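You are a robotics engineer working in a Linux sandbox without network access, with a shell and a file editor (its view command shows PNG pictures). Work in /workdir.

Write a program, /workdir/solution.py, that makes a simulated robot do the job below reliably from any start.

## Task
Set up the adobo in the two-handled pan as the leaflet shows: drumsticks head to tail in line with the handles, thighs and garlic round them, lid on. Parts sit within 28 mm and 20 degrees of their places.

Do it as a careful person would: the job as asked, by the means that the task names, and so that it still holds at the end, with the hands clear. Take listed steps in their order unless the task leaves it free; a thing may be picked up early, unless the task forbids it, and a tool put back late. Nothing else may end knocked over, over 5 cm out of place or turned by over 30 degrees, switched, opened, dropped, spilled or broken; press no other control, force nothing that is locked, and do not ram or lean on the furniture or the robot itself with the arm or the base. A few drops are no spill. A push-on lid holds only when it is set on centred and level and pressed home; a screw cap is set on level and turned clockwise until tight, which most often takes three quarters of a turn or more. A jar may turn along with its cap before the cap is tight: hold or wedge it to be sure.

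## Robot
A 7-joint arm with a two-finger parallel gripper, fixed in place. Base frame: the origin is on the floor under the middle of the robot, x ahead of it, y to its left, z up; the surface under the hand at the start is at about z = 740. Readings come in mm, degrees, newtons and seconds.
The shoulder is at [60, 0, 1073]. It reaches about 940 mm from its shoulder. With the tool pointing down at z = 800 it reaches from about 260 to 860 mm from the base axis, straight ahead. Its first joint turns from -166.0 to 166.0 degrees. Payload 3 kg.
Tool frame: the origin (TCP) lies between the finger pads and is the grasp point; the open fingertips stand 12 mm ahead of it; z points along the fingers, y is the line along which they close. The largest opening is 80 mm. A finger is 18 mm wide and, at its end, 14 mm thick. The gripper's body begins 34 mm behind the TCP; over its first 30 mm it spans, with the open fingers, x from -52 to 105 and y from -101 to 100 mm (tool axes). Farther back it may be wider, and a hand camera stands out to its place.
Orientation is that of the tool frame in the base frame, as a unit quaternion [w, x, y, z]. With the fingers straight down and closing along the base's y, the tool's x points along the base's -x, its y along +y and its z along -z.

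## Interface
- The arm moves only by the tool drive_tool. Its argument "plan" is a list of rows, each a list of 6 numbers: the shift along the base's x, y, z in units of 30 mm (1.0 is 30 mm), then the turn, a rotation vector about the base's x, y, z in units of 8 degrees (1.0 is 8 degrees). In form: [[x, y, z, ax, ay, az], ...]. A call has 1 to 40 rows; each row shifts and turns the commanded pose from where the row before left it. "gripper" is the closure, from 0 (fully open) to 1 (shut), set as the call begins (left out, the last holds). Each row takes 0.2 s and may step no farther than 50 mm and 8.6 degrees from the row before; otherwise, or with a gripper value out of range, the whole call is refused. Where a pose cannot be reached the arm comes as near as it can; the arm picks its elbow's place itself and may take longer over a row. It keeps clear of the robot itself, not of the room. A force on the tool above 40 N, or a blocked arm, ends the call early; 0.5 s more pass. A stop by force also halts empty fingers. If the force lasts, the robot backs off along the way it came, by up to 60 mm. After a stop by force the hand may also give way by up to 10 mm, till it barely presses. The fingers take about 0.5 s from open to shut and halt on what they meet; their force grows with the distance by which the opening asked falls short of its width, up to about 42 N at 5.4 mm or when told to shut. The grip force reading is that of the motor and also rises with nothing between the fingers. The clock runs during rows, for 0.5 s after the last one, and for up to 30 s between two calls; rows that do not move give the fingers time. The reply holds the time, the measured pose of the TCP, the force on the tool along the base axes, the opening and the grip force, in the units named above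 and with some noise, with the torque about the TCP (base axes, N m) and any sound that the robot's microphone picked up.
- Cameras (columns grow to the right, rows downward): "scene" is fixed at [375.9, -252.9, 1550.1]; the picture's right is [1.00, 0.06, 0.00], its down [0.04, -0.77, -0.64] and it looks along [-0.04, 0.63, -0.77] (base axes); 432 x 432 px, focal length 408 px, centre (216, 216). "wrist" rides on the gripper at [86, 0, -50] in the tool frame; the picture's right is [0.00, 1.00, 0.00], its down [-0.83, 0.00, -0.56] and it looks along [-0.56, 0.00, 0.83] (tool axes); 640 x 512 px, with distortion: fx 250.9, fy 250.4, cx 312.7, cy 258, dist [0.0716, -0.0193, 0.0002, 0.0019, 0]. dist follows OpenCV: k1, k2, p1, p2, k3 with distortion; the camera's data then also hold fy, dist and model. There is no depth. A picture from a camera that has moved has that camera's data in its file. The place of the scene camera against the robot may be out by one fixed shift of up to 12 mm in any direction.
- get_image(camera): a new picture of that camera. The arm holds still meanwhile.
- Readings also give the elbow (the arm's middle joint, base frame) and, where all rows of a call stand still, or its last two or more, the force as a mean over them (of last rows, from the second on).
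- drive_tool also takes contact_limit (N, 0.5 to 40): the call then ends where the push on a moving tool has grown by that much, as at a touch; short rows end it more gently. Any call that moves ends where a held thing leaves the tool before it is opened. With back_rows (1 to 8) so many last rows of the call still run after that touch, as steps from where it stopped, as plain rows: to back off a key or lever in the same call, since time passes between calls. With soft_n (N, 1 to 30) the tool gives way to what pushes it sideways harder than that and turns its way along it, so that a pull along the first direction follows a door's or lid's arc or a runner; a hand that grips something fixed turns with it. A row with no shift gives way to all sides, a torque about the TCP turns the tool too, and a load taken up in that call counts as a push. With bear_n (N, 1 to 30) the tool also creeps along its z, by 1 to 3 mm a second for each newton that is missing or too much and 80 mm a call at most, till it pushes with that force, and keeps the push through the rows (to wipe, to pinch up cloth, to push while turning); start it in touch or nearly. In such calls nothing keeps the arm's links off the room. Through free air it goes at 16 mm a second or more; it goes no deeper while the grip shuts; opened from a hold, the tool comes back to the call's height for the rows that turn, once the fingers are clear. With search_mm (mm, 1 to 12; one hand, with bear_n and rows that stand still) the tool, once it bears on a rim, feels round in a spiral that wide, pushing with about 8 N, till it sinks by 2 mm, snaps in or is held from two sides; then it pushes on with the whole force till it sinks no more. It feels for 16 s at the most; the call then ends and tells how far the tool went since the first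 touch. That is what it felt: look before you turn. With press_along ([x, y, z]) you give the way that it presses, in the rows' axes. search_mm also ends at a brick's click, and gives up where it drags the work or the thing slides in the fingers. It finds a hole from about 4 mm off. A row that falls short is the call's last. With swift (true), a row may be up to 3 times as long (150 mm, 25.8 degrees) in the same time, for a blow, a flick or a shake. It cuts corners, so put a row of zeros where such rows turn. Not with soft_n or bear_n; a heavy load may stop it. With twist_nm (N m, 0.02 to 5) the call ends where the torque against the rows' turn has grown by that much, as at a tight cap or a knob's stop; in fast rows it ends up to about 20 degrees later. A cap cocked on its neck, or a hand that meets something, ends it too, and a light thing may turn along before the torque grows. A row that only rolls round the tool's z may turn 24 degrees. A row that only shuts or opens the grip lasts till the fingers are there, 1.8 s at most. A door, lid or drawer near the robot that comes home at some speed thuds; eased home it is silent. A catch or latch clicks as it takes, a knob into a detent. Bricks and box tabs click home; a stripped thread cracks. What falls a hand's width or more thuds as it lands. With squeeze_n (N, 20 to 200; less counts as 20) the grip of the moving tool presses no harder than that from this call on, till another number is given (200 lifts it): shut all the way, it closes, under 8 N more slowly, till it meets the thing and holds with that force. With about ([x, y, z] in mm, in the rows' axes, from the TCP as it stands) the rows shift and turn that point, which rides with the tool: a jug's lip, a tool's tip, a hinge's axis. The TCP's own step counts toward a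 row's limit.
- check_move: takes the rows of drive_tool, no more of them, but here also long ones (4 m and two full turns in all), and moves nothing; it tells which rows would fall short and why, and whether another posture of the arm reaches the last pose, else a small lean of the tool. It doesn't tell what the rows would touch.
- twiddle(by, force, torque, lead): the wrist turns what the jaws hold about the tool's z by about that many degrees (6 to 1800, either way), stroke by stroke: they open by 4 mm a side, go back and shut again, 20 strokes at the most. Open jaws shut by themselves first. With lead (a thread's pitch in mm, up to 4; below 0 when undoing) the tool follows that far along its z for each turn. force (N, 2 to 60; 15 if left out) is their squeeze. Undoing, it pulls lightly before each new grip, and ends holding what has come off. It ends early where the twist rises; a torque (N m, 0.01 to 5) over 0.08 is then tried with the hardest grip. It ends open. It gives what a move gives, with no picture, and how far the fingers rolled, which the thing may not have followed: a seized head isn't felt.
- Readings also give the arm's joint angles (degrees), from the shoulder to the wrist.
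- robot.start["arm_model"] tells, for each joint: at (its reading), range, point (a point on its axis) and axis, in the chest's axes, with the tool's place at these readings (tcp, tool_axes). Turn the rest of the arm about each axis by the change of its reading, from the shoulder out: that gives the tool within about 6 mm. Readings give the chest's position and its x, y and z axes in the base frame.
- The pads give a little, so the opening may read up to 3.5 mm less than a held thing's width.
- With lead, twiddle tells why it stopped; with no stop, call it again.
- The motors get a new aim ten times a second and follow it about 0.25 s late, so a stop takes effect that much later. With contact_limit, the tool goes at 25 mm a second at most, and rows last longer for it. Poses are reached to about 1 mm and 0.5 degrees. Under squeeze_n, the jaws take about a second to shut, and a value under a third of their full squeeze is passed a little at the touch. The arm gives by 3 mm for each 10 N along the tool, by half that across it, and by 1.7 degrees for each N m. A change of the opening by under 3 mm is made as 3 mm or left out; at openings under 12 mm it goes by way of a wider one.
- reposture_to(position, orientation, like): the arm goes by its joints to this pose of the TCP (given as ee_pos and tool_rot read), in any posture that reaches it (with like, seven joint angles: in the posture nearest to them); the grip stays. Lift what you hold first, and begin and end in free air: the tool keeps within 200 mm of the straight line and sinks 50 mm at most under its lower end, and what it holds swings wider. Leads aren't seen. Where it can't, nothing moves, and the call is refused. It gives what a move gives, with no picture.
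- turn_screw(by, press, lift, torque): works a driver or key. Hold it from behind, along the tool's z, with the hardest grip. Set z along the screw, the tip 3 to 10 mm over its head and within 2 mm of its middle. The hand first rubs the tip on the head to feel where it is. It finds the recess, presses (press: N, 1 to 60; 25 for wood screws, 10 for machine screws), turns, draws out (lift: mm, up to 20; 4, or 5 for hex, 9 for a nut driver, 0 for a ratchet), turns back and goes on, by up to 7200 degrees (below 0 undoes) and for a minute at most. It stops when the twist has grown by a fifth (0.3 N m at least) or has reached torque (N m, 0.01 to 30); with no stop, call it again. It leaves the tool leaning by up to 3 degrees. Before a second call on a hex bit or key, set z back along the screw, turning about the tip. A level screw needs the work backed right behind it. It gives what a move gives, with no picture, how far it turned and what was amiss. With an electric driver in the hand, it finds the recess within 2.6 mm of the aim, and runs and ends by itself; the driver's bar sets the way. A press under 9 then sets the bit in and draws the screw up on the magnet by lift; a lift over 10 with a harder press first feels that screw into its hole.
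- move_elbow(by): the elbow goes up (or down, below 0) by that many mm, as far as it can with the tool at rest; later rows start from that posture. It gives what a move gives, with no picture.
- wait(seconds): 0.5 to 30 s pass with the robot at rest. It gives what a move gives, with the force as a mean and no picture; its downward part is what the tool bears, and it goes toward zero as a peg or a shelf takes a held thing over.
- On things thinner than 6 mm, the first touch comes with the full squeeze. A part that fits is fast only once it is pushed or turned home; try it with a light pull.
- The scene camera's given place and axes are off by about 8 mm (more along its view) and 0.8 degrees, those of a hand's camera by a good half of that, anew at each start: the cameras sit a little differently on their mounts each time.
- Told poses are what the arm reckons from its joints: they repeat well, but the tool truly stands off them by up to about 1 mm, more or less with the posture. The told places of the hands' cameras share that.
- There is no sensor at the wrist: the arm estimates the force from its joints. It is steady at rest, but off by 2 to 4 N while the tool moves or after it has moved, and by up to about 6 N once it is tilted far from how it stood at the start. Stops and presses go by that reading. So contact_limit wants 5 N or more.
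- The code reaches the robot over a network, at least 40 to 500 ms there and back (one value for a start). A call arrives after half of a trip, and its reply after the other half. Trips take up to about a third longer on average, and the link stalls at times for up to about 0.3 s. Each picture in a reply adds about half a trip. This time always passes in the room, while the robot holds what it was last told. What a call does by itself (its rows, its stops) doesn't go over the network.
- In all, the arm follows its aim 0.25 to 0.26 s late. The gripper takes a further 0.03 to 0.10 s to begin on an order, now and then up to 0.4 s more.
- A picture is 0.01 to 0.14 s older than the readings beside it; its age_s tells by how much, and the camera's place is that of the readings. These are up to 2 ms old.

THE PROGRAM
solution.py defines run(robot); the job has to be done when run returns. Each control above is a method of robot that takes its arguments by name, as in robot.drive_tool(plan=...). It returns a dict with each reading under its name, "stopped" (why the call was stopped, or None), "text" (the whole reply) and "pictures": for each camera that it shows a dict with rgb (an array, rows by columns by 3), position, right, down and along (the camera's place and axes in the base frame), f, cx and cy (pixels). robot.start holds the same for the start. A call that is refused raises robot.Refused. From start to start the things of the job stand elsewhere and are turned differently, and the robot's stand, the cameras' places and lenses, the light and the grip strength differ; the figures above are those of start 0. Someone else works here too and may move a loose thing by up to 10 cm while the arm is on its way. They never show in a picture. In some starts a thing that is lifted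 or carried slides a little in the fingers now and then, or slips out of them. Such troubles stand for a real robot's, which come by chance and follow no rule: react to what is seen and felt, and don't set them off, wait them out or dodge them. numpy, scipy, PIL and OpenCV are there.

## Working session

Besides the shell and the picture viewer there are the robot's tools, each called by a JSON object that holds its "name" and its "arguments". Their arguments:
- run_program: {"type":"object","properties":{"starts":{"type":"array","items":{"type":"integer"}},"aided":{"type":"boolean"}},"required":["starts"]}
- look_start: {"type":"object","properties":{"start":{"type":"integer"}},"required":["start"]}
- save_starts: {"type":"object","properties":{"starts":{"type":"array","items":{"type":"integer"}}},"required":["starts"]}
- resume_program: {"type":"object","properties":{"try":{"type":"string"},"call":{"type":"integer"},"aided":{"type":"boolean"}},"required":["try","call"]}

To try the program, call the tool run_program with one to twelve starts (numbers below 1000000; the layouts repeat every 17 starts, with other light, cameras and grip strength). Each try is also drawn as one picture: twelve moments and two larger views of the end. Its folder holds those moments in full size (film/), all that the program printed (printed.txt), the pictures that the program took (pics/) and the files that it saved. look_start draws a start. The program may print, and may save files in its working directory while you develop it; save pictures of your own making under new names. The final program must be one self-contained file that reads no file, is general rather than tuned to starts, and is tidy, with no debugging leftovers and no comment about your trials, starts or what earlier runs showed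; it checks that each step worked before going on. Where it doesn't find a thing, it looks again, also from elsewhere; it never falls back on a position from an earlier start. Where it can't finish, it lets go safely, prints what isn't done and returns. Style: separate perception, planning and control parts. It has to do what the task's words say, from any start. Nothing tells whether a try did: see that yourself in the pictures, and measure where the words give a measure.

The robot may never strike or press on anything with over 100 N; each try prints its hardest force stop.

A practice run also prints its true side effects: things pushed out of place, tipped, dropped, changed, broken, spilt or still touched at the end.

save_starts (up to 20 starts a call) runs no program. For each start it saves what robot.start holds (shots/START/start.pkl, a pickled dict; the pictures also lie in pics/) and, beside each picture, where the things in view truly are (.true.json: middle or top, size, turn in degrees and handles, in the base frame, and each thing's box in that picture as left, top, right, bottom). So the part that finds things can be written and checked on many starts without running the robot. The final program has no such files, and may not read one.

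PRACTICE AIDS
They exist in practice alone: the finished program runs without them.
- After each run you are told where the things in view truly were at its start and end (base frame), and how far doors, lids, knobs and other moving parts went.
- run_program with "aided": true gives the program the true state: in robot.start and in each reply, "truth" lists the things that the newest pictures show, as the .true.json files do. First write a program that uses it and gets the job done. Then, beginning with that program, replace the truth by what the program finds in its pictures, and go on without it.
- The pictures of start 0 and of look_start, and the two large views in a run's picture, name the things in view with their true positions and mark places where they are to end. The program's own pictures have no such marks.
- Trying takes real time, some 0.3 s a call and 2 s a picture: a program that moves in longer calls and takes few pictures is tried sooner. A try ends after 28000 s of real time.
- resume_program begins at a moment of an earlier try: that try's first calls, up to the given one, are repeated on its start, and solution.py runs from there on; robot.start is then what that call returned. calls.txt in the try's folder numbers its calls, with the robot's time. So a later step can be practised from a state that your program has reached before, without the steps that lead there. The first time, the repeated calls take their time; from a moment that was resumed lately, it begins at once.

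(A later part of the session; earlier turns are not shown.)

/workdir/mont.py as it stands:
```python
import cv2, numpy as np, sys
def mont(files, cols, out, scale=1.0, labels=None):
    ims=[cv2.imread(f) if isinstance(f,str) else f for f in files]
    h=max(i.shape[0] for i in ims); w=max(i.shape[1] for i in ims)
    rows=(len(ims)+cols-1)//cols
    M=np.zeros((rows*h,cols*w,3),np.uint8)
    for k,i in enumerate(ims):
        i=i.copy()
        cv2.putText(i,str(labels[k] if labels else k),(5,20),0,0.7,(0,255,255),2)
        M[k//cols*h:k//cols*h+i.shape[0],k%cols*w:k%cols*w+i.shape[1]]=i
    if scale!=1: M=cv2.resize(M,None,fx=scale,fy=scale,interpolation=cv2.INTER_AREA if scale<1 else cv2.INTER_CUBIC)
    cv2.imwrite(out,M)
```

View /workdir/tmp/a.png

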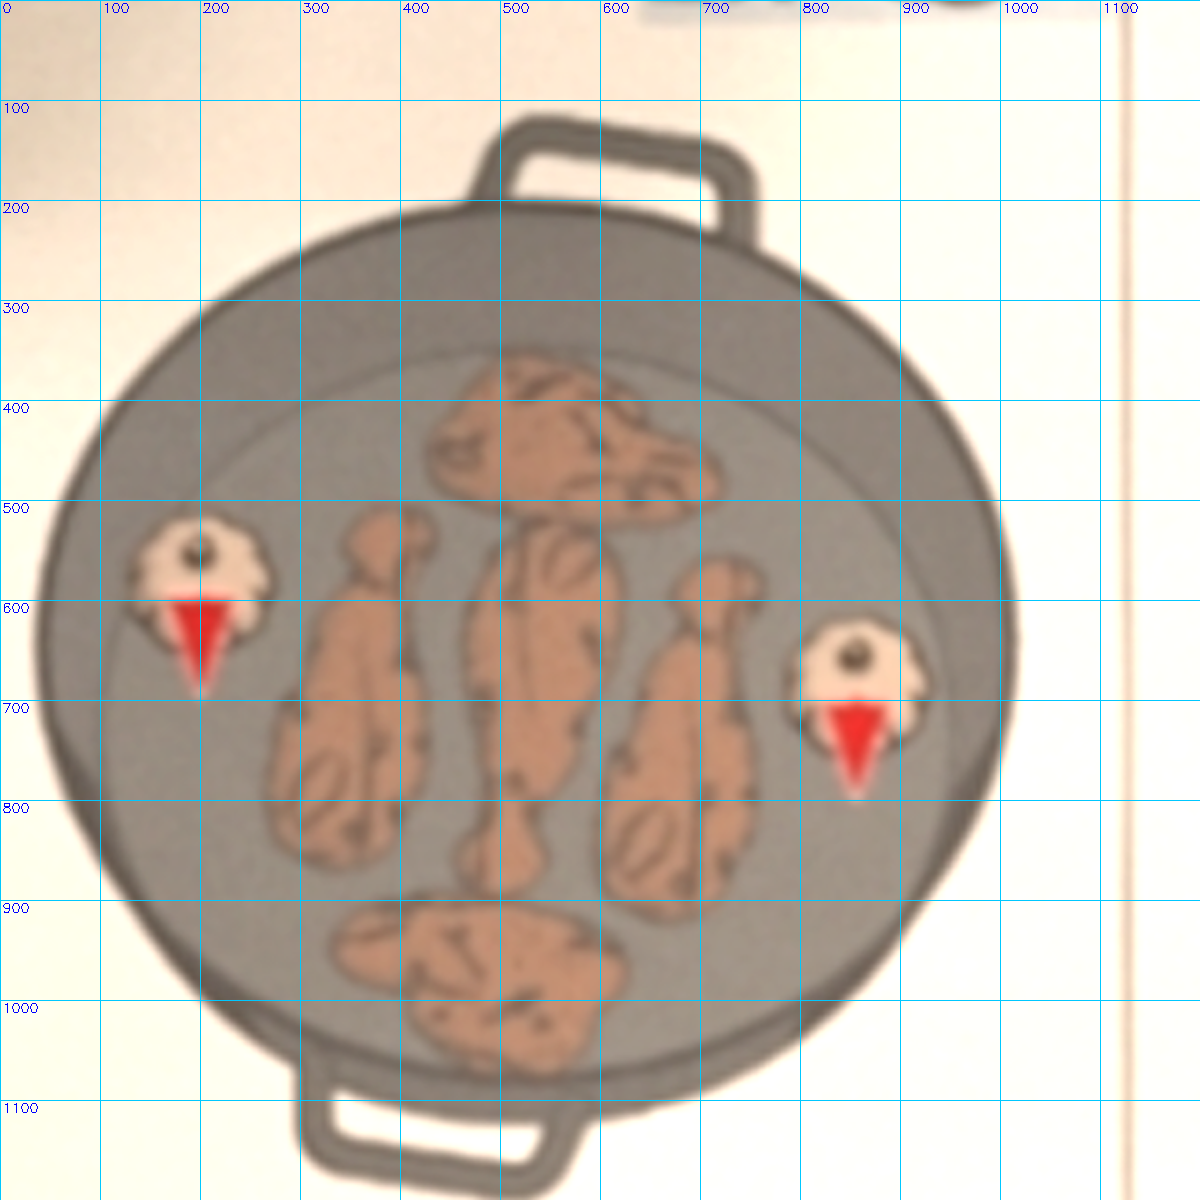

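View /workdir/runs/004_start0/film.png

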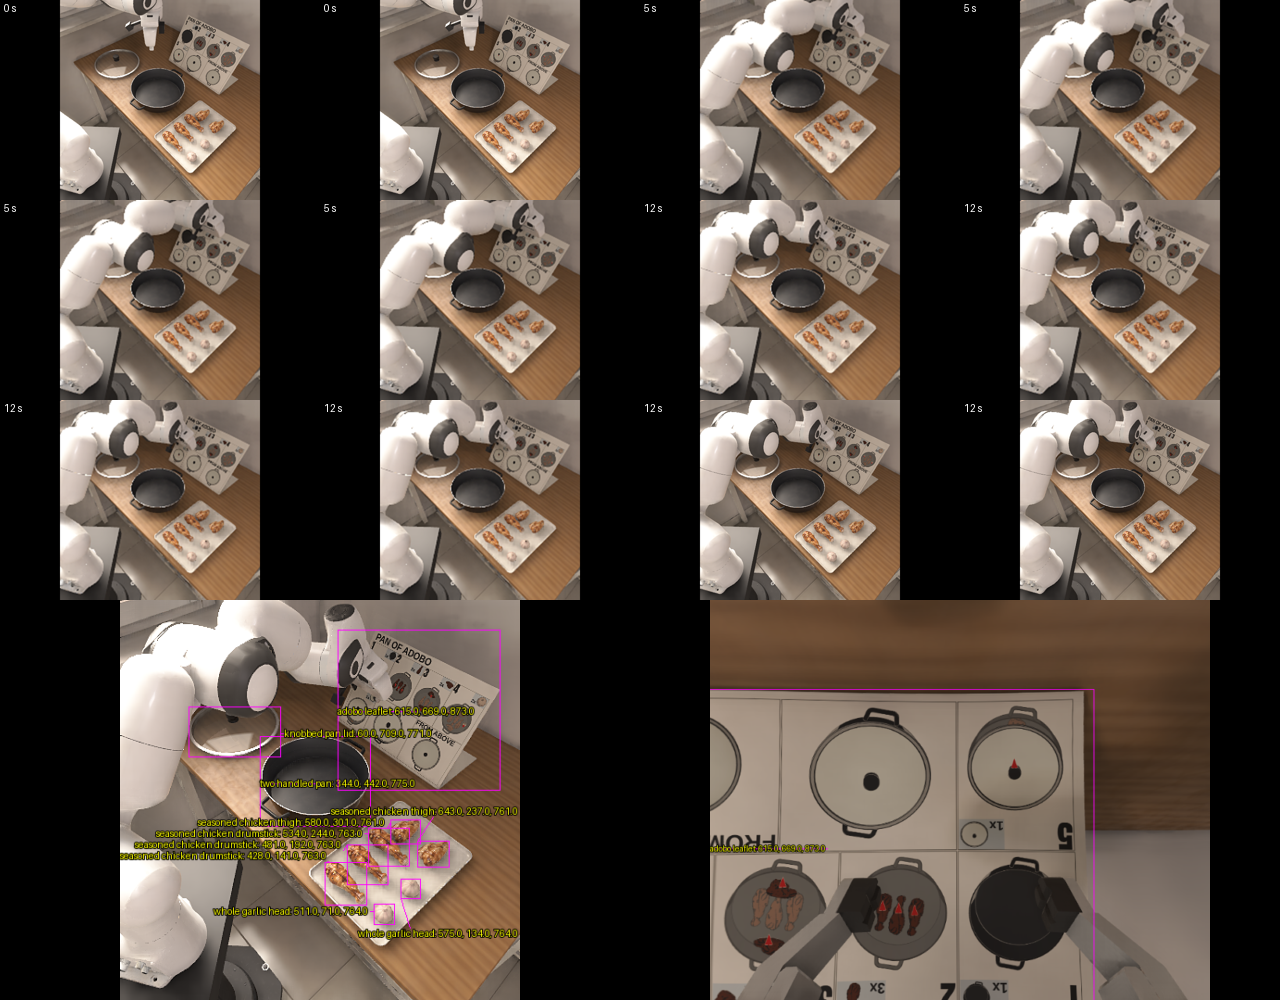

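```bash
cd /workdir
python3 -c "
import pickle,numpy as np
from scipy.spatial.transform import Rotation as Rot
np.set_printoptions(precision=3,suppress=True)
for i in range(17):
    d=pickle.load(open(f'shots/{i}/start.pkl','rb')); c=d['pictures']['wrist']; q=d['tool_rot']; R=Rot.from_quat([q[1],q[2],q[3],q[0]]).inv()
    print(i,R.apply(c['position']-d['ee_pos']),R.apply(c['right']),R.apply(c['along']),c['f'],c['fy'],c['cx'],c['cy'],c['dist'])
"
cat > solution.py <<'E'
import numpy as np, pickle, cv2
from scipy.spatial.transform import Rotation as Rot

def R_of(q): return Rot.from_quat([q[1],q[2],q[3],q[0]])
def down(yaw, pitch=0):
    return Rot.from_euler('z',yaw,degrees=True)*Rot.from_euler('y',-pitch,degrees=True)*Rot.from_matrix(np.diag([-1.,1,-1]))
class A:
    def __init__(s,r): s.r=r; s.last=r.start; s.pics=[]
    def go(s,p,R,step=40,**k):
        p0=np.array(s.last['ee_pos']); R0=R_of(s.last['tool_rot'])
        d=np.array(p)-p0; w=(R*R0.inv()).as_rotvec(degrees=True)
        n=int(max(1,np.ceil(np.linalg.norm(d)/step),np.ceil(np.linalg.norm(w)/8)))
        s.last=s.r.drive_tool(plan=[list(d/n/30)+list(w/n/8)]*n+[[0]*6],**k)
        print(np.round(p),s.last['ee_pos'],s.last['stopped'],s.last['joint angles'])
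        return s.last
    def look(s,tag,target,yaw,pitch,dist):
        R=down(yaw,pitch)
        al=R.apply([-0.39,0,0.92])
        p=np.array(target)-al*dist-R.apply([86,0,-50])
        s.go(p,R)
        r=s.r.get_image(camera='wrist')
        s.pics.append(dict(tag=tag,pic=r['pictures']['wrist'],ee=s.last['ee_pos'],rot=s.last['tool_rot'],truth=r.get('truth')))
def run(robot):
    a=A(robot)
    T=robot.start['truth']
    get=lambda n:[t for t in T if n in t['name']]
    pan=np.array(get('handled')[0]['centre']); lid=np.array(get('lid')[0]['centre'])
    food=np.mean([t['centre'] for t in get('chicken')+get('garlic')],0)
    az=lambda p:np.degrees(np.arctan2(p[1],p[0]-60))
    a.go(np.array(a.last['ee_pos'])*[1,1,0]+[0,0,1100],down(0))
    a.look('pan',pan,az(pan),-15,360)
    a.look('pan',pan,az(pan)+80,-15,360)
    a.look('pan',pan,az(pan)-80,-15,360)
    a.look('lid',lid,az(lid),10,330)
    a.look('pan',pan,az(pan),0,400)
    a.look('tray',food,az(food),-20,300)
    a.look('tray',food,az(food)-70,-10,260)
    a.look('tray',food,az(food),10,260)
    a.look('tray',food,az(food)+70,-10,260)
    pickle.dump(a.pics,open('views.pkl','wb'))
E
```

```text
0 [ 85.599   0.371 -50.8  ] [-0.001  1.     0.002] [-0.563 -0.002  0.827] 250.9 250.4 312.7 258.0 [ 0.072 -0.019  0.     0.002  0.   ]
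1 [ 86.6   0.2 -50.8] [-0.001  1.     0.   ] [-0.564 -0.001  0.826] 250.9 250.4 312.7 258.0 [ 0.072 -0.019  0.     0.002  0.   ]
2 [ 85.6   0.1 -50.7] [0.002 1.    0.001] [-0.562  0.     0.827] 250.9 250.4 312.7 258.0 [ 0.072 -0.019  0.     0.002  0.   ]
3 [ 85.9   0.1 -50.5] [-0.001  1.     0.   ] [-0.564 -0.001  0.826] 250.9 250.4 312.7 258.0 [ 0.072 -0.019  0.     0.002  0.   ]
4 [ 86.6     0.173 -50.7  ] [0.001 1.    0.002] [-0.562 -0.001  0.827] 250.9 250.4 312.7 258.0 [ 0.072 -0.019  0.     0.002  0.   ]
5 [ 86.1  -0.3 -50.6] [0.002 1.    0.001] [-0.563  0.     0.826] 250.9 250.4 312.7 258.0 [ 0.072 -0.019  0.     0.002  0.   ]
6 [ 86.6  -0.3 -50.9] [0.001 1.    0.001] [-0.562 -0.     0.827] 250.9 250.4 312.7 258.0 [ 0.072 -0.019  0.     0.002  0.   ]
7 [ 85.6    -0.001 -50.7  ] [-0.001  1.    -0.002] [-0.562  0.001  0.827] 250.9 250.4 312.7 258.0 [ 0.072 -0.019  0.     0.002  0.   ]
8 [ 86.3   0.3 -50.8] [ 0.     1.    -0.001] [-0.561  0.001  0.827] 250.9 250.4 312.7 258.0 [ 0.072 -0.019  0.     0.002  0.   ]
9 [ 86.4  -0.5 -50.9] [-0.001  1.     0.   ] [-0.562 -0.001  0.827] 250.9 250.4 312.7 258.0 [ 0.072 -0.019  0.     0.002  0.   ]
10 [ 86.9     0.274 -50.8  ] [0.001 1.    0.001] [-0.563 -0.     0.827] 250.9 250.4 312.7 258.0 [ 0.072 -0.019  0.     0.002  0.   ]
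11 [ 86.401   0.373 -50.527] [-0.001  1.    -0.002] [-0.563  0.001  0.826] 250.9 250.4 312.7 258.0 [ 0.072 -0.019  0.     0.002  0.   ]
12 [ 85.9  -0.4 -50.6] [-0.001  1.    -0.   ] [-0.564  0.     0.826] 250.9 250.4 312.7 258.0 [ 0.072 -0.019  0.     0.002  0.   ]
13 [ 86.3    -0.599 -50.601] [0.002 1.    0.002] [-0.563 -0.     0.827] 250.9 250.4 312.7 258.0 [ 0.072 -0.019  0.     0.002  0.   ]
14 [ 85.8     0.274 -51.   ] [-0.002  1.     0.   ] [-0.562 -0.001  0.827] 250.9 250.4 312.7 258.0 [ 0.072 -0.019  0.     0.002  0.   ]
15 [ 86.   -0.4 -50.8] [0.001 1.    0.001] [-0.562 -0.001  0.827] 250.9 250.4 312.7 258.0 [ 0.072 -0.019  0.     0.002  0.   ]
16 [ 86.3   0.5 -50.9] [-0.001  1.     0.001] [-0.563 -0.001  0.826] 250.9 250.4 312.7 258.0 [ 0.072 -0.019  0.     0.002  0.   ]
```

{"name": "run_program", "arguments": {"starts": [0], "aided": true}}

```text
start 0: the program ran to its end; ended at 30 s after 19 calls; force stops 0; side effects: none; picture: runs/005_start0/film.png
truly, at the start (base frame, mm): two handled pan middle [344.0, 442.0, 775.0], turned -40.0 degrees; seasoned chicken drumstick middle [428.0, 141.0, 763.0], turned -46.0 degrees; seasoned chicken drumstick middle [481.0, 192.0, 763.0], turned -46.0 degrees; seasoned chicken drumstick middle [534.0, 244.0, 763.0], turned -46.0 degrees; seasoned chicken thigh middle [580.0, 301.0, 761.0], turned 44.0 degrees; whole garlic head middle [511.0, 71.0, 764.0], turned -46.0 degrees; seasoned chicken thigh middle [643.0, 237.0, 761.0], turned 44.0 degrees; whole garlic head middle [575.0, 134.0, 764.0], turned -46.0 degrees; knobbed pan lid middle [60.0, 709.0, 771.0], turned 29.0 degrees; adobo leaflet middle [615.0, 669.0, 873.0], turned -46.0 degrees
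truly, at the end (base frame, mm): two handled pan middle [344.0, 442.0, 775.0], turned -40.0 degrees; seasoned chicken drumstick middle [428.0, 141.0, 763.0], turned -46.0 degrees; seasoned chicken drumstick middle [481.0, 192.0, 763.0], turned -46.0 degrees; seasoned chicken drumstick middle [534.0, 244.0, 763.0], turned -46.0 degrees; seasoned chicken thigh middle [580.0, 301.0, 761.0], turned 44.0 degrees; whole garlic head middle [511.0, 71.0, 764.0], turned -46.0 degrees; seasoned chicken thigh middle [643.0, 237.0, 761.0], turned 44.0 degrees; whole garlic head middle [575.0, 134.0, 764.0], turned -46.0 degrees; knobbed pan lid middle [60.0, 709.0, 771.0], turned 29.0 degrees; white enamel tray middle [540.0, 199.0, 747.0], turned -46.0 degrees
[ 324.  456. 1100.] [323.9, 456.3, 1100.0] None [58.1, -4.7, 1.8, 119.7, 0.2, 65.0, 59.8]
[ 355.  459. 1061.] [355.4, 458.5, 1061.0] None [55.2, 9.1, 2.1, 106.0, -0.4, 79.9, 0.3]
[ 329.  456. 1061.] [328.7, 455.6, 1060.2] None [55.4, -0.1, 8.6, 120.0, -15.9, 65.4, -66.0]
[ 363.  434. 1061.] [363.2, 433.2, 1060.3] None [48.0, -0.2, 2.5, 120.1, 15.8, 65.3, 66.2]
[  60.  623. 1013.] [59.5, 622.4, 1014.5] None [73.2, 11.8, 17.5, 115.5, -5.4, 43.3, 3.7]
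[ 306.  383. 1093.] [306.9, 382.3, 1092.7] None [56.7, -16.9, 0.4, 133.7, 0.3, 63.2, -0.4]
[581. 206. 986.] [580.3, 206.3, 985.7] None [35.7, 19.4, -15.7, 103.4, 4.9, 78.1, -3.9]
[548. 175. 952.] [547.8, 176.4, 951.3] None [38.2, 6.9, -20.8, 128.5, 15.0, 50.4, 55.9]
[491. 171. 946.] [491.9, 170.1, 946.3] None [38.8, -6.5, -17.9, 150.1, -4.1, 26.0, 2.6]
[536. 206. 952.] [535.9, 205.9, 951.1] None [46.8, 6.9, -21.3, 128.8, -8.6, 49.4, -60.3]
```

```bash
cd /workdir; python3 -c "
from mont import *
import pickle
V=pickle.load(open('runs/005_start0/views.pkl','rb'))
mont([V[i]['pic']['rgb'][...,::-1] for i in (0,3,5,6)],2,'tmp/a.png')"
```

```text
(no output)
```

View /workdir/tmp/a.png

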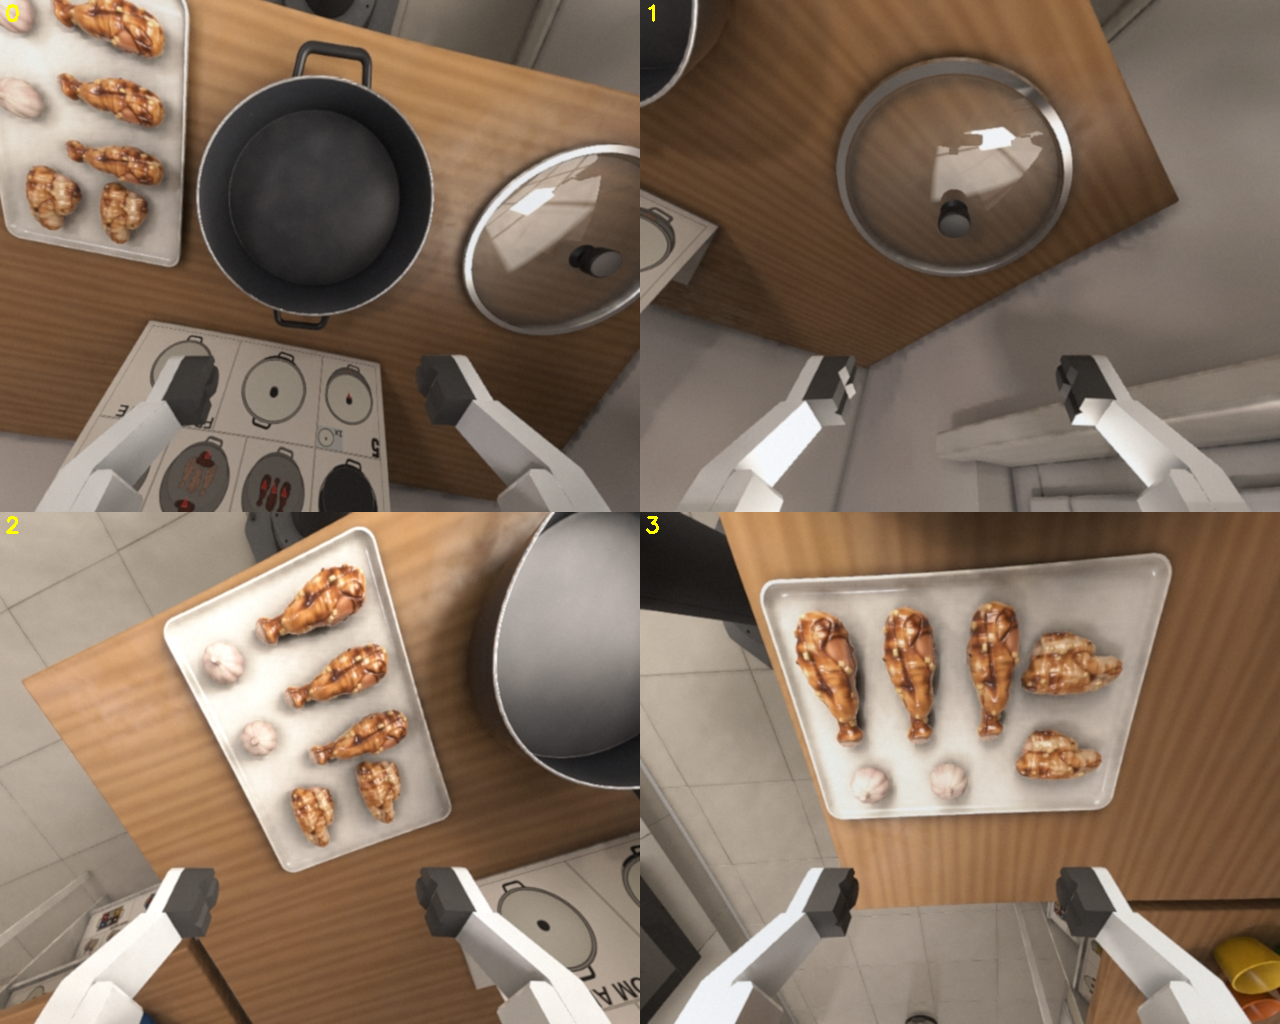

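```bash
cd /workdir; python3 - <<'E'
s=open('solution.py').read()
i=s.index("    a.go(np.array(a.last['ee_pos'])*")
s=s[:i]+'''    a.go(np.array(a.last['ee_pos'])*[1,1,0]+[0,0,1060],down(0))
    a.look('pan',pan,az(pan),-15,360)
    a.look('pan',pan,az(pan)+80,-15,360)
    a.look('pan',pan,az(pan)-80,-15,360)
    a.look('tray',food,az(food),-20,300)
    D=get('drumstick'); H=get('thigh'); G=get('garlic')
    tg=np.mean([D[0]['centre'],G[0]['centre']],0)
    for y in (-100,-50,0,50,100,150,195):
        R=down(az(food)+y,0)
        al=R.apply([-0.84,0,0.54])
        p=food-al*270-R.apply([86,0,-50])
        a.go(p,R); a.snap('low')
    for y in (195,150,100,50,0,-50,-100):
        a.look('mid',food,az(food)+y,0,220)
    for t in D+H+G:
        a.look('top',t['centre'],az(food),-23,200)
    pickle.dump(a.pics,open('views.pkl','wb'))
'''
s=s.replace("        r=s.r.get_image(camera='wrist')\n","        s.snap(tag)\n    def snap(s,tag):\n        r=s.r.get_image(camera='wrist')\n")
s=s.replace("        print(np.round(p),s.last['ee_pos'],s.last['stopped'],s.last['joint angles'])\n","        if s.last['stopped'] or np.linalg.norm(np.array(s.last['ee_pos'])-p)>3: print(np.round(p),s.last['ee_pos'],s.last['stopped'],s.last['joint angles'])\n")
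s=s.replace("w=(R*R0.inv()).as_rotvec(degrees=True)","w=(R*R0.inv()).as_rotvec(degrees=True)")
open('solution.py','w').write(s)
E
cp solution.py explore1.py
```

```text
(no output)
```

{"name": "run_program", "arguments": {"starts": [11], "aided": true}}

```text
start 11: the program ran to its end; ended at 76 s after 51 calls; force stops 0; side effects: none; picture: runs/006_start11/film.png
truly, at the start (base frame, mm): two handled pan middle [506.0, 193.0, 775.0], turned -92.0 degrees; seasoned chicken drumstick middle [385.0, -75.0, 763.0], turned -94.0 degrees; seasoned chicken drumstick middle [459.0, -79.0, 763.0], turned -94.0 degrees; seasoned chicken drumstick middle [533.0, -84.0, 763.0], turned -94.0 degrees; seasoned chicken thigh middle [606.0, -79.0, 761.0], turned -4.0 degrees; whole garlic head middle [389.0, -183.0, 764.0], turned -94.0 degrees; seasoned chicken thigh middle [601.0, -169.0, 761.0], turned -4.0 degrees; whole garlic head middle [504.0, -192.0, 764.0], turned -123.0 degrees; knobbed pan lid middle [479.0, 594.0, 771.0], turned -144.0 degrees; white enamel tray middle [504.0, -118.0, 747.0], turned -94.0 degrees
truly, at the end (base frame, mm): two handled pan middle [506.0, 193.0, 775.0], turned -92.0 degrees; seasoned chicken drumstick middle [385.0, -75.0, 763.0], turned -94.0 degrees; seasoned chicken drumstick middle [459.0, -79.0, 763.0], turned -94.0 degrees; seasoned chicken drumstick middle [533.0, -84.0, 763.0], turned -94.0 degrees; seasoned chicken thigh middle [606.0, -79.0, 761.0], turned -4.0 degrees; whole garlic head middle [389.0, -183.0, 764.0], turned -94.0 degrees; seasoned chicken thigh middle [601.0, -169.0, 761.0], turned -4.0 degrees; whole garlic head middle [504.0, -192.0, 764.0], turned -123.0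 degrees; knobbed pan lid middle [479.0, 594.0, 771.0], turned -144.0 degrees; white enamel tray middle [504.0, -118.0, 747.0], turned -94.0 degrees
```

```bash
cd /workdir; cat > geo.py <<'E'
import numpy as np, cv2, pickle
from scipy.spatial.transform import Rotation as Rot
from scipy.optimize import least_squares
class View:
    def __init__(s,pic,fix=np.zeros(6)):
        s.pic=pic; s.rgb=pic['rgb']
        M=np.column_stack([pic['right'],pic['down'],pic['along']]); u,_,vt=np.linalg.svd(M)
        s.R0=u@vt; s.p0=np.array(pic['position'],float)
        s.K=np.array([[pic['f'],0,pic['cx']],[0,pic.get('fy',pic['f']),pic['cy']],[0,0,1.]]); s.dist=np.array(pic.get('dist',np.zeros(5)),float)
        s.set(fix)
    def set(s,fix):
        s.p=s.p0+s.R0@fix[:3]; s.R=s.R0@Rot.from_rotvec(fix[3:6],degrees=True).as_matrix(); return s
    def project(s,X):
        d=(X-s.p)@s.R; z=np.maximum(d[...,2],1e-3); x=np.clip(d[...,0]/z,-1.7,1.7); y=np.clip(d[...,1]/z,-1.7,1.7)
        k1,k2,p1,p2,k3=s.dist; r=np.minimum(x*x+y*y,3.2); g=1+k1*r+k2*r*r
        return np.stack([s.K[0,0]*(x*g+2*p1*x*y+p2*(r+2*x*x))+s.K[0,2],s.K[1,1]*(y*g+p1*(r+2*y*y)+2*p2*x*y)+s.K[1,2]],-1)
    def local(s,uv):
        n=cv2.undistortPointsIter(np.float64(uv).reshape(-1,1,2),s.K,s.dist,None,None,(3,20,1e-6)).reshape(-1,2)
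        n=np.column_stack([n,np.ones(len(n))]); return n/np.linalg.norm(n,axis=1,keepdims=True)
    def top(s,c,half,z,res=1.,img=None):
        a=np.arange(-half,half,res); X=np.stack(np.broadcast_arrays(c[0]+a[None,:],c[1]+a[:,None],z),-1)
        m=s.project(X).astype(np.float32)
        return cv2.remap(s.rgb if img is None else img,m[...,0],m[...,1],cv2.INTER_CUBIC),m,X
def feats(v,c):
    im,m,X=v.top(c,420,750,1.0)
    g=cv2.cvtColor(im,cv2.COLOR_RGB2GRAY)
    ok=((m[...,0]>6)&(m[...,0]<634)&(m[...,1]>6)&(m[...,1]<330)).astype(np.uint8)
    k,d=cv2.SIFT_create(1500,contrastThreshold=0.02).detectAndCompute(g,ok)
    xy=np.array([p.pt for p in k])-0.25; P=np.column_stack([xy+np.array(c[:2])-420,np.full(len(xy),750.)])
    return P,v.local(v.project(P)),d
def calibrate(views,c,verbose=True):
    F=[feats(v,c) for v in views]; M=[]
    for i in range(len(views)):
        for j in range(i):
            ms=[a for a,b in cv2.BFMatcher().knnMatch(F[i][2],F[j][2],2) if a.distance<.75*b.distance]
            for a in ms:
                if np.linalg.norm(F[i][0][a.queryIdx]-F[j][0][a.trainIdx])<60: M.append((i,j,F[i][1][a.queryIdx],F[j][1][a.trainIdx]))
    I=np.array([m[0] for m in M]);J=np.array([m[1] for m in M]);A=np.array([m[2] for m in M]);B=np.array([m[3] for m in M])
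    def geom(x):
        for v in views: v.set(x)
        R=np.array([v.R for v in views]);p=np.array([v.p for v in views])
        a=np.einsum('nij,nj->ni',R[I],A);b=np.einsum('nij,nj->ni',R[J],B); t=p[J]-p[I]
        n=np.cross(a,b); nn=np.linalg.norm(n,axis=1)
        s=np.einsum('ni,ni->n',np.cross(t,b),n)/nn**2
        return np.einsum('ni,ni->n',t,n)/nn, p[I]+a*s[:,None]
    f=lambda x:np.r_[geom(x)[0]/0.7,x[:3]/4,x[3:]/.5]
    x=np.zeros(6)
    for sc in (5,1): r=least_squares(f,x,loss='cauchy',f_scale=sc); x=r.x
    e,X=geom(x)
    if verbose: print(len(M),np.round(x,2),'med',np.median(abs(e)).round(2),'sd',np.sqrt(np.diag(np.linalg.inv(r.jac.T@r.jac))).round(2), np.percentile(X[abs(e)<1,2],[5,25,50,75,95]).round())
    return x
if __name__=='__main__':
    V=pickle.load(open('runs/006_start11/views.pkl','rb'))
    c=(500,0)
    for sub in ([0,1,2],[0,1,2,3],[3,11,13,15,17],[12,14,16,3],[3,12,15,17,20,23],list(range(4))+list(range(11,25))):
        x=calibrate([View(V[i]['pic']) for i in sub],c)
    np.save('tmp/fix11.npy',x)
    V=pickle.load(open('runs/005_start0/views.pkl','rb'))
    for sub in ([0,1,2],[5,6,7,8],[0,1,2,4,5,6,7,8]):
        x=calibrate([View(V[i]['pic']) for i in sub],(450,320))
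    np.save('tmp/fix0.npy',x)
E
time python3 geo.py
```

```text
157 [ 3.700e-01  4.838e+01  7.000e-01 -3.409e+01  4.000e-02  1.000e-02] med 0.67 sd [0.1  1.58 4.18 8.56 0.5  0.5 ] [1142. 1142. 1143. 1143. 1145.]
179 [ 0.89 -1.7  -0.25  0.16  0.12 -0.37] med 0.54 sd [0.44 1.46 3.86 0.07 0.06 0.09] [749. 773. 780. 785. 806.]
352 [ 1.06 -3.09  4.4   0.14 -0.01 -0.03] med 0.41 sd [0.33 0.68 0.91 0.1  0.11 0.21] [751. 767. 773. 776. 780.]
271 [ 0.73 -2.98  4.75  0.15  0.06 -0.16] med 0.32 sd [0.37 0.99 0.69 0.17 0.12 0.24] [752. 769. 773. 776. 780.]
609 [ 1.06 -2.66  4.14  0.21  0.02 -0.28] med 0.26 sd [0.22 0.21 0.39 0.05 0.05 0.07] [750. 767. 773. 777. 781.]
4252 [ 0.7  -2.61  3.62  0.2   0.12 -0.29] med 0.33 sd [0.06 0.08 0.12 0.02 0.01 0.01] [752. 769. 774. 777. 781.]
83 [ 2.000e-01  5.204e+01  1.500e-01 -1.000e-02 -6.000e-02 -2.000e-02] med 0.07 sd [0.06 1.56 4.01 0.5  0.5  0.5 ] [1146. 1146. 1147. 1149. 1149.]
426 [-1.28 -5.52 -0.79 -0.24 -0.07  0.58] med 0.31 sd [0.62 0.72 1.2  0.11 0.24 0.58] [751. 768. 774. 778. 783.]
795 [-2.02 -5.16 -0.88 -0.18  0.16  0.25] med 0.39 sd [0.14 0.34 0.41 0.06 0.02 0.02] [748. 766. 774. 779. 783.]
real	0m15.381s
user	0m17.275s
sys	0m2.304s
```

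```bash
cd /workdir; cat > carve.py <<'E'
from geo import *
from mont import mont
V=pickle.load(open('runs/006_start11/views.pkl','rb')); fix=np.load('tmp/fix11.npy')
views=[View(v['pic'],fix) for v in V[3:]]
mont([V[i]['pic']['rgb'][150:450,120:520,::-1] for i in (4,6,8,10,18,21,22,23,24)],3,'tmp/a.png')
objs={'drum':([(385,-75),(459,-79),(533,-84)],-94),'thigh':([(606,-79),(601,-169)],-4)}
out={}
ims=[]
for n,(cs,yaw) in objs.items():
    x,y,z=np.meshgrid(np.arange(-70,71.),np.arange(-35,36.),np.arange(744,790.),indexing='ij')
    R=Rot.from_euler('z',yaw,degrees=True).as_matrix()
    bg=np.zeros(x.shape)
    for c in cs:
        X=np.stack([x,y,z],-1)@R.T+[c[0],c[1],0]
        for v in views:
            f=v.rgb.astype(np.float32); ch=(f[...,0]-f[...,2])/(f.sum(-1)+30)
            m=(ch>0.075).astype(np.uint8)
            n_,l,st,_=cv2.connectedComponentsWithStats(1-m,connectivity=4)
            m=(m|(st[l,4]<150)).astype(np.float32)
            m[330:,:250]=1;m[330:,380:]=1
            uv=v.project(X).astype(np.float32).reshape(len(x),-1,2)
            bg+=cv2.remap(1-m,uv[...,0],uv[...,1],cv2.INTER_LINEAR).reshape(x.shape)
    occ=bg<3.5
    out[n]=occ
    print(n,x[occ].min(),x[occ].max(),y[occ].min(),y[occ].max(),z[occ].min(),z[occ].max(),x[occ].mean(),y[occ].mean(),z[occ].mean())
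    for xx in range(-60,61,6):
        o=occ[xx+70]
        if o.any():
            w=o.sum(0); 
            print(xx,'y',y[xx+70][o].min(),y[xx+70][o].max(),'z',z[xx+70][o].min(),z[xx+70][o].max(),'widest z',744+np.mean(np.where(w>=w.max()-1)[0]).round())
    top=np.where(occ,z-744,0).max(2).T[::-1]; side=occ.sum(1).T[::-1]
    secs=np.hstack([occ[70+k].T[::-1]*50 for k in (-30,0)])[:,:141]
    ims.append(cv2.applyColorMap(cv2.resize(np.uint8(np.vstack([top*6,side*4,secs*4])),None,fx=4,fy=4,interpolation=cv2.INTER_NEAREST),cv2.COLORMAP_JET))
pickle.dump(out,open('tmp/occ.pkl','wb'))
cv2.imwrite('tmp/b.png',np.hstack(ims))
E
time python3 carve.py
```

```text
drum -62.0 57.0 -24.0 21.0 744.0 789.0 -13.805376615904951 -0.3368666044857434 762.5195128967302
-60 y -11.0 7.0 z 753.0 769.0 widest z 760.0
-54 y -17.0 16.0 z 745.0 781.0 widest z 761.0
-48 y -19.0 18.0 z 744.0 785.0 widest z 762.0
-42 y -20.0 20.0 z 744.0 788.0 widest z 762.0
-36 y -22.0 20.0 z 744.0 789.0 widest z 764.0
-30 y -23.0 21.0 z 744.0 789.0 widest z 762.0
-24 y -23.0 21.0 z 744.0 789.0 widest z 763.0
-18 y -23.0 21.0 z 744.0 789.0 widest z 765.0
-12 y -21.0 19.0 z 744.0 789.0 widest z 764.0
-6 y -20.0 18.0 z 744.0 786.0 widest z 762.0
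0 y -18.0 17.0 z 744.0 784.0 widest z 762.0
6 y -15.0 17.0 z 744.0 783.0 widest z 761.0
12 y -13.0 17.0 z 744.0 779.0 widest z 760.0
18 y -11.0 15.0 z 744.0 777.0 widest z 760.0
24 y -9.0 12.0 z 744.0 774.0 widest z 758.0
30 y -9.0 10.0 z 744.0 769.0 widest z 754.0
36 y -9.0 9.0 z 744.0 766.0 widest z 754.0
42 y -11.0 11.0 z 744.0 768.0 widest z 756.0
48 y -13.0 11.0 z 744.0 768.0 widest z 756.0
54 y -8.0 7.0 z 748.0 761.0 widest z 754.0
thigh -70.0 70.0 -35.0 35.0 744.0 789.0 -3.257516831465209 -2.7557832364109998 761.2278164040285
-42 y -18.0 -2.0 z 749.0 772.0 widest z 759.0
-36 y -20.0 13.0 z 744.0 781.0 widest z 756.0
-30 y -24.0 24.0 z 744.0 789.0 widest z 757.0
-24 y -25.0 27.0 z 744.0 789.0 widest z 754.0
-18 y -26.0 27.0 z 744.0 789.0 widest z 754.0
-12 y -27.0 26.0 z 744.0 789.0 widest z 752.0
-6 y -27.0 26.0 z 744.0 789.0 widest z 752.0
0 y -26.0 23.0 z 744.0 789.0 widest z 754.0
6 y -26.0 20.0 z 744.0 787.0 widest z 756.0
12 y -26.0 18.0 z 744.0 784.0 widest z 756.0
18 y -25.0 8.0 z 744.0 780.0 widest z 755.0
24 y -23.0 5.0 z 744.0 777.0 widest z 756.0
30 y -21.0 4.0 z 744.0 772.0 widest z 756.0
36 y -17.0 3.0 z 744.0 768.0 widest z 756.0
42 y -11.0 -1.0 z 751.0 762.0 widest z 757.0
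60 y -25.0 8.0 z 785.0 789.0 widest z 789.0
real	0m5.986s
user	0m5.103s
sys	0m1.445s
```

View /workdir/tmp/a.png

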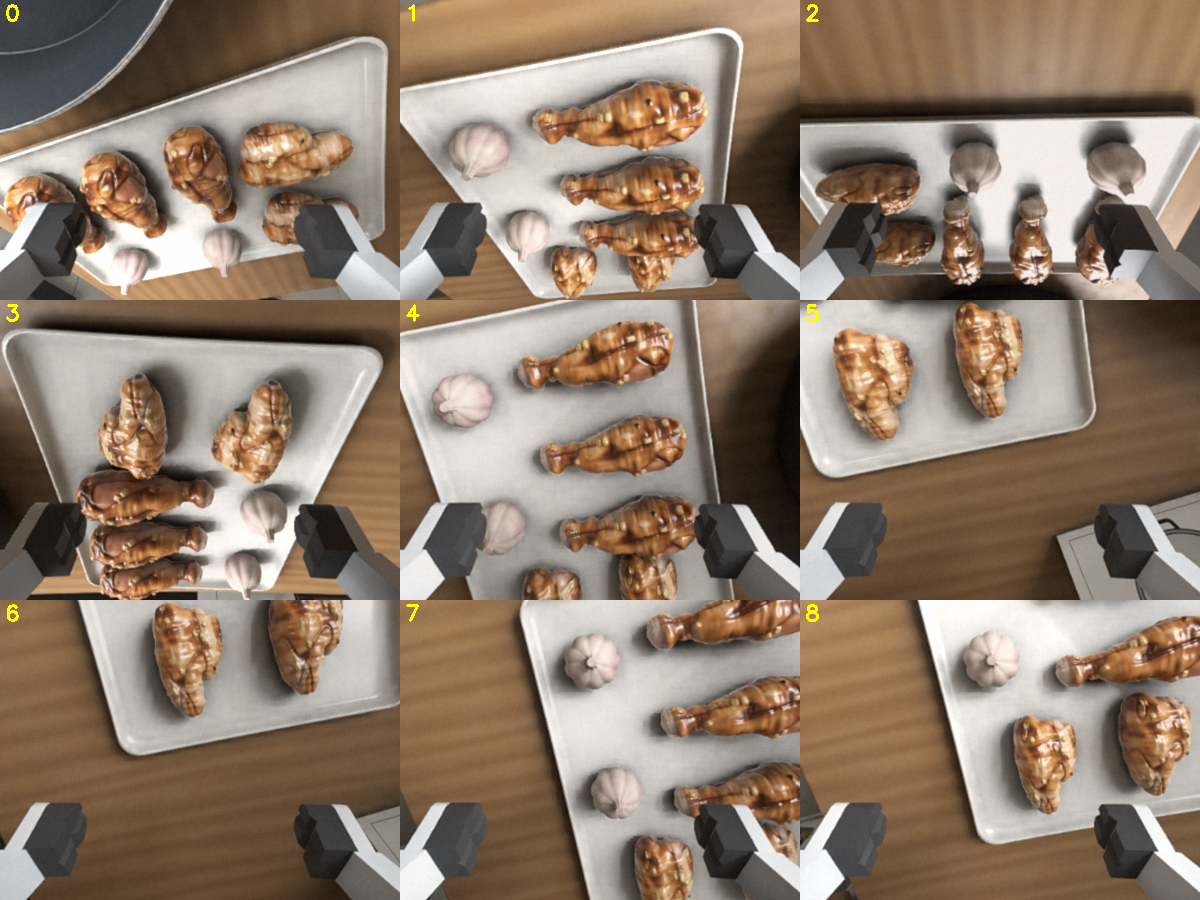

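View /workdir/tmp/b.png

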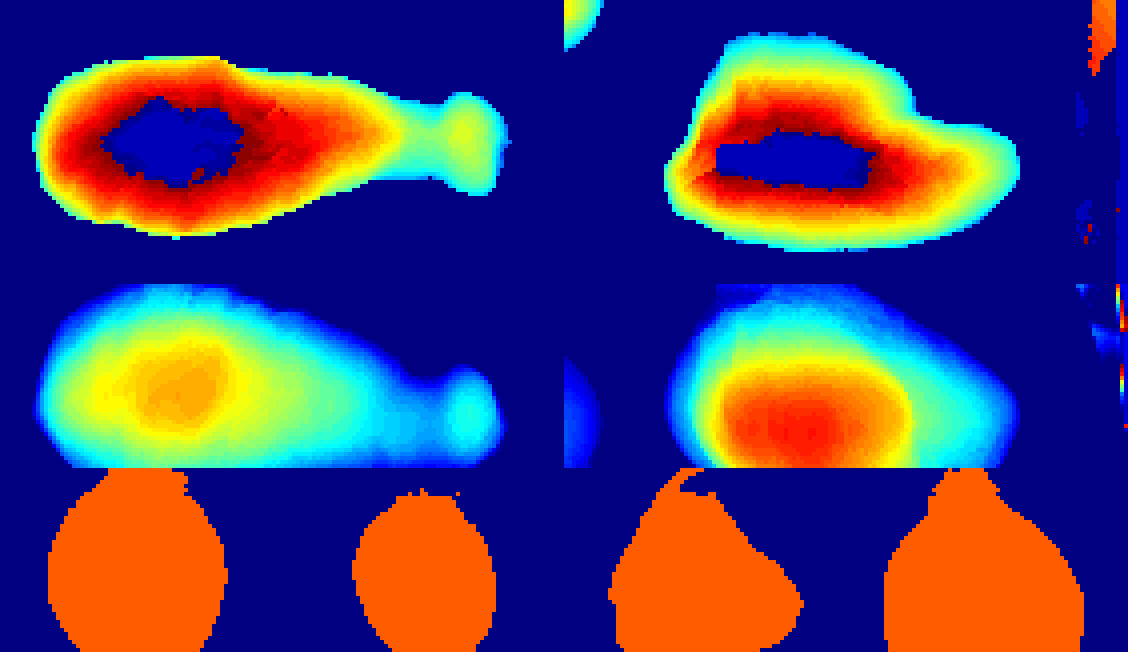

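```bash
cd /workdir
cat > solution.py <<'E'
import numpy as np, pickle, cv2
from scipy.spatial.transform import Rotation as Rot

def R_of(q): return Rot.from_quat([q[1],q[2],q[3],q[0]])
FLIP=Rot.from_matrix(np.diag([-1.,1,-1]))
def ori(yaw,pitch=0,roll=0): return Rot.from_euler('ZYX',[yaw,-pitch,roll],degrees=True)*FLIP
az=lambda p:np.degrees(np.arctan2(p[1],p[0]-60))
def unwrap(yaw,p): return (yaw-az(p)+135)%360-135+az(p)
def rz(a,v): return Rot.from_euler('z',a,degrees=True).apply(v)
class A:
    def __init__(s,r): s.r=r; s.last=r.start; s.pics=[]
    def go(s,p,ang,step=35,**k):
        p0=np.array(s.last['ee_pos']); R0=R_of(s.last['tool_rot'])
        a0=(R0*FLIP.inv()).as_euler('ZYX',degrees=True)*[1,-1,1]; a0[0]=unwrap(a0[0],p0)
        a1=np.array(ang,float); a1[0]=unwrap(a1[0],p)
        d=np.array(p)-p0
        n=int(max(1,np.ceil(np.linalg.norm(d)/step),np.ceil(np.linalg.norm(a1-a0)/7.5)))
        Rs=[R0]+[ori(*(a0+(a1-a0)*(i+1)/n)) for i in range(n)]
        rows=[list(d/n/30)+list((Rs[i+1]*Rs[i].inv()).as_rotvec(degrees=True)/8) for i in range(n)]+[[0]*6]
        for i in range(0,len(rows),40):
            s.last=s.r.drive_tool(plan=rows[i:i+40],**k)
            if s.last['stopped']: break
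        if s.last['stopped'] or np.linalg.norm(np.array(s.last['ee_pos'])-p)>2: print('  go',np.round(p),s.last['ee_pos'],s.last['stopped'],s.last['wrist_force'],s.last['joint angles'])
        return s.last
    def grip(s,w,**k):
        s.last=s.r.drive_tool(plan=[[0]*6]*3,gripper=1-w/80,**k)
        print('  grip',round(w,1),s.last['grip_width'],s.last['grasp_force'],s.last['wrist_force'],s.last['ee_pos'],s.last['stopped'])
    def snap(s,tag):
        r=s.r.get_image(camera='wrist')
        s.pics.append(dict(tag=tag,pic=r['pictures']['wrist'],ee=s.last['ee_pos'],rot=s.last['tool_rot'],w=s.last['grip_width'],truth=r.get('truth')))
        return r['truth']
def near(T,name,p):
    c=[t for t in T if name in t['name']]
    return min(c,key=lambda t:np.linalg.norm(np.array(t['centre'])[:2]-p[:2])) if c else None
def show(tag,t,pan):
    if t is None: print('  ',tag,None); return
    print('  ',tag,np.round(rz(-pan['yaw'],np.array(t['centre'])-[*pan['centre'][:2],0])),(t['yaw']-pan['yaw']+180)%360-180,'tilt',t['tilt'],t['foot_top_z'])
def run(robot):
  a=A(robot)
  try:
    T=robot.start['truth']
    get=lambda n:[t for t in T if n in t['name']]
    pan=get('handled')[0]; lid=get('lid')[0]
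    if np.cos(np.radians(pan['yaw']+90-az(pan['centre'])))<0: pan['yaw']+=180
    pc=np.array([*pan['centre'][:2],0]); py=pan['yaw']
    D=get('drumstick');H=get('thigh');G=get('garlic')
    print(robot.check_move(plan=[[10,10,-5,0,0,0],[3,3,0,0,0,0]]))
    jobs=[(H[0],None),]
    jobs=[(D[0],(0,-3,-90),-22,769,769,64),(D[1],(-57,0,90),-22,770,780,64),(D[2],(57,0,90),-32,770,780,54),
          (H[0],(0,91,0),-12,764,788,70),(H[1],(0,-91,180),-12,764,781,70),(G[0],(-103,0,0),0,767,780,64),(G[1],(103,0,0),0,767,780,64)]
    for t,(tx,ty,tyaw),gx,gz,rz_,ow in jobs:
        name=t['name'].split()[-1] if 'garlic' not in t['name'] else 'garlic'
        print(name)
        c=np.array(t['centre'])
        a.go([c[0],c[1],900],(az(c),0,0),gripper=1-ow/80)
        t=near(a.snap('pre'),name,c); c=np.array(t['centre'])
        oy=t['yaw'] if name!='garlic' else D[0]['yaw']+90
        turn=py+tyaw-oy
        g=c+rz(oy,[gx,0,0]); g[2]=gz
        tp=pc+rz(py,[tx,ty,0])+rz(py+tyaw,[gx,0,0]); tp[2]=rz_
        yaw=min([oy,oy+180],key=lambda y:max(abs(unwrap(y,g)-az(g)-45),abs(unwrap(y+turn,tp)-az(tp)-45)))
        a.go([g[0],g[1],830],(yaw,0,0)); a.go([g[0],g[1],800],(yaw,0,0))
        a.snap('above')
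        a.go(g,(yaw,0,0),contact_limit=8)
        a.grip(0,squeeze_n=30)
        show('gripped',near(a.snap('gripped'),name,c),dict(centre=c,yaw=oy))
        a.go([g[0],g[1],860],(yaw,0,0),step=20)
        show('lifted',near(a.snap('lifted'),name,c),dict(centre=c,yaw=oy))
        a.go([tp[0],tp[1],860],(yaw+turn,0,0),step=25)
        a.go([tp[0],tp[1],815],(yaw+turn,0,0),step=25)
        show('over',near(a.snap('over'),name,tp),pan)
        a.go(tp,(yaw+turn,0,0),contact_limit=6)
        show('down',near(a.snap('down'),name,tp),pan)
        a.grip(a.last['grip_width']+7)
        a.go([tp[0],tp[1],880],(yaw+turn,0,0),step=15)
        a.go([pc[0],pc[1],960],(az(pc),-20,0),gripper=0)
        for t in a.snap('pan'):
            if np.linalg.norm((np.array(t['centre'])-pc)[:2])<140 and 'pan' not in t['name']: show(t['name'][-9:],t,pan)
    c=np.array(lid['centre'])
    a.go([c[0],c[1],900],(az(c),0,0),gripper=0)
    a.snap('lidpre')
    a.go([c[0],c[1],825],(az(c),0,0))
    a.snap('lidabove')
    a.go([c[0],c[1],795],(az(c),0,0),contact_limit=6)
    a.grip(0,squeeze_n=60)
    a.snap('lidgrip')
    a.go([c[0],c[1],900],(az(c),0,0),step=15); print(a.last['wrist_force'],a.last['grip_width'])
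    show('lid',near(a.snap('lidlift'),'lid',c),lid)
    a.go([pc[0],pc[1],900],(az(c),0,0),step=20)
    show('lid',near(a.snap('lidover'),'lid',c),pan)
    a.go([pc[0],pc[1],840],(az(c),0,0),contact_limit=12)
    show('lid',near(a.snap('liddown'),'lid',c),pan)
    a.grip(80)
    a.go([pc[0],pc[1],1000],(az(c),0,0))
    show('lid',near(a.snap('end'),'lid',c),pan)
  finally:
    pickle.dump(a.pics,open('views.pkl','wb'))
E
```

```text
(no output)
```

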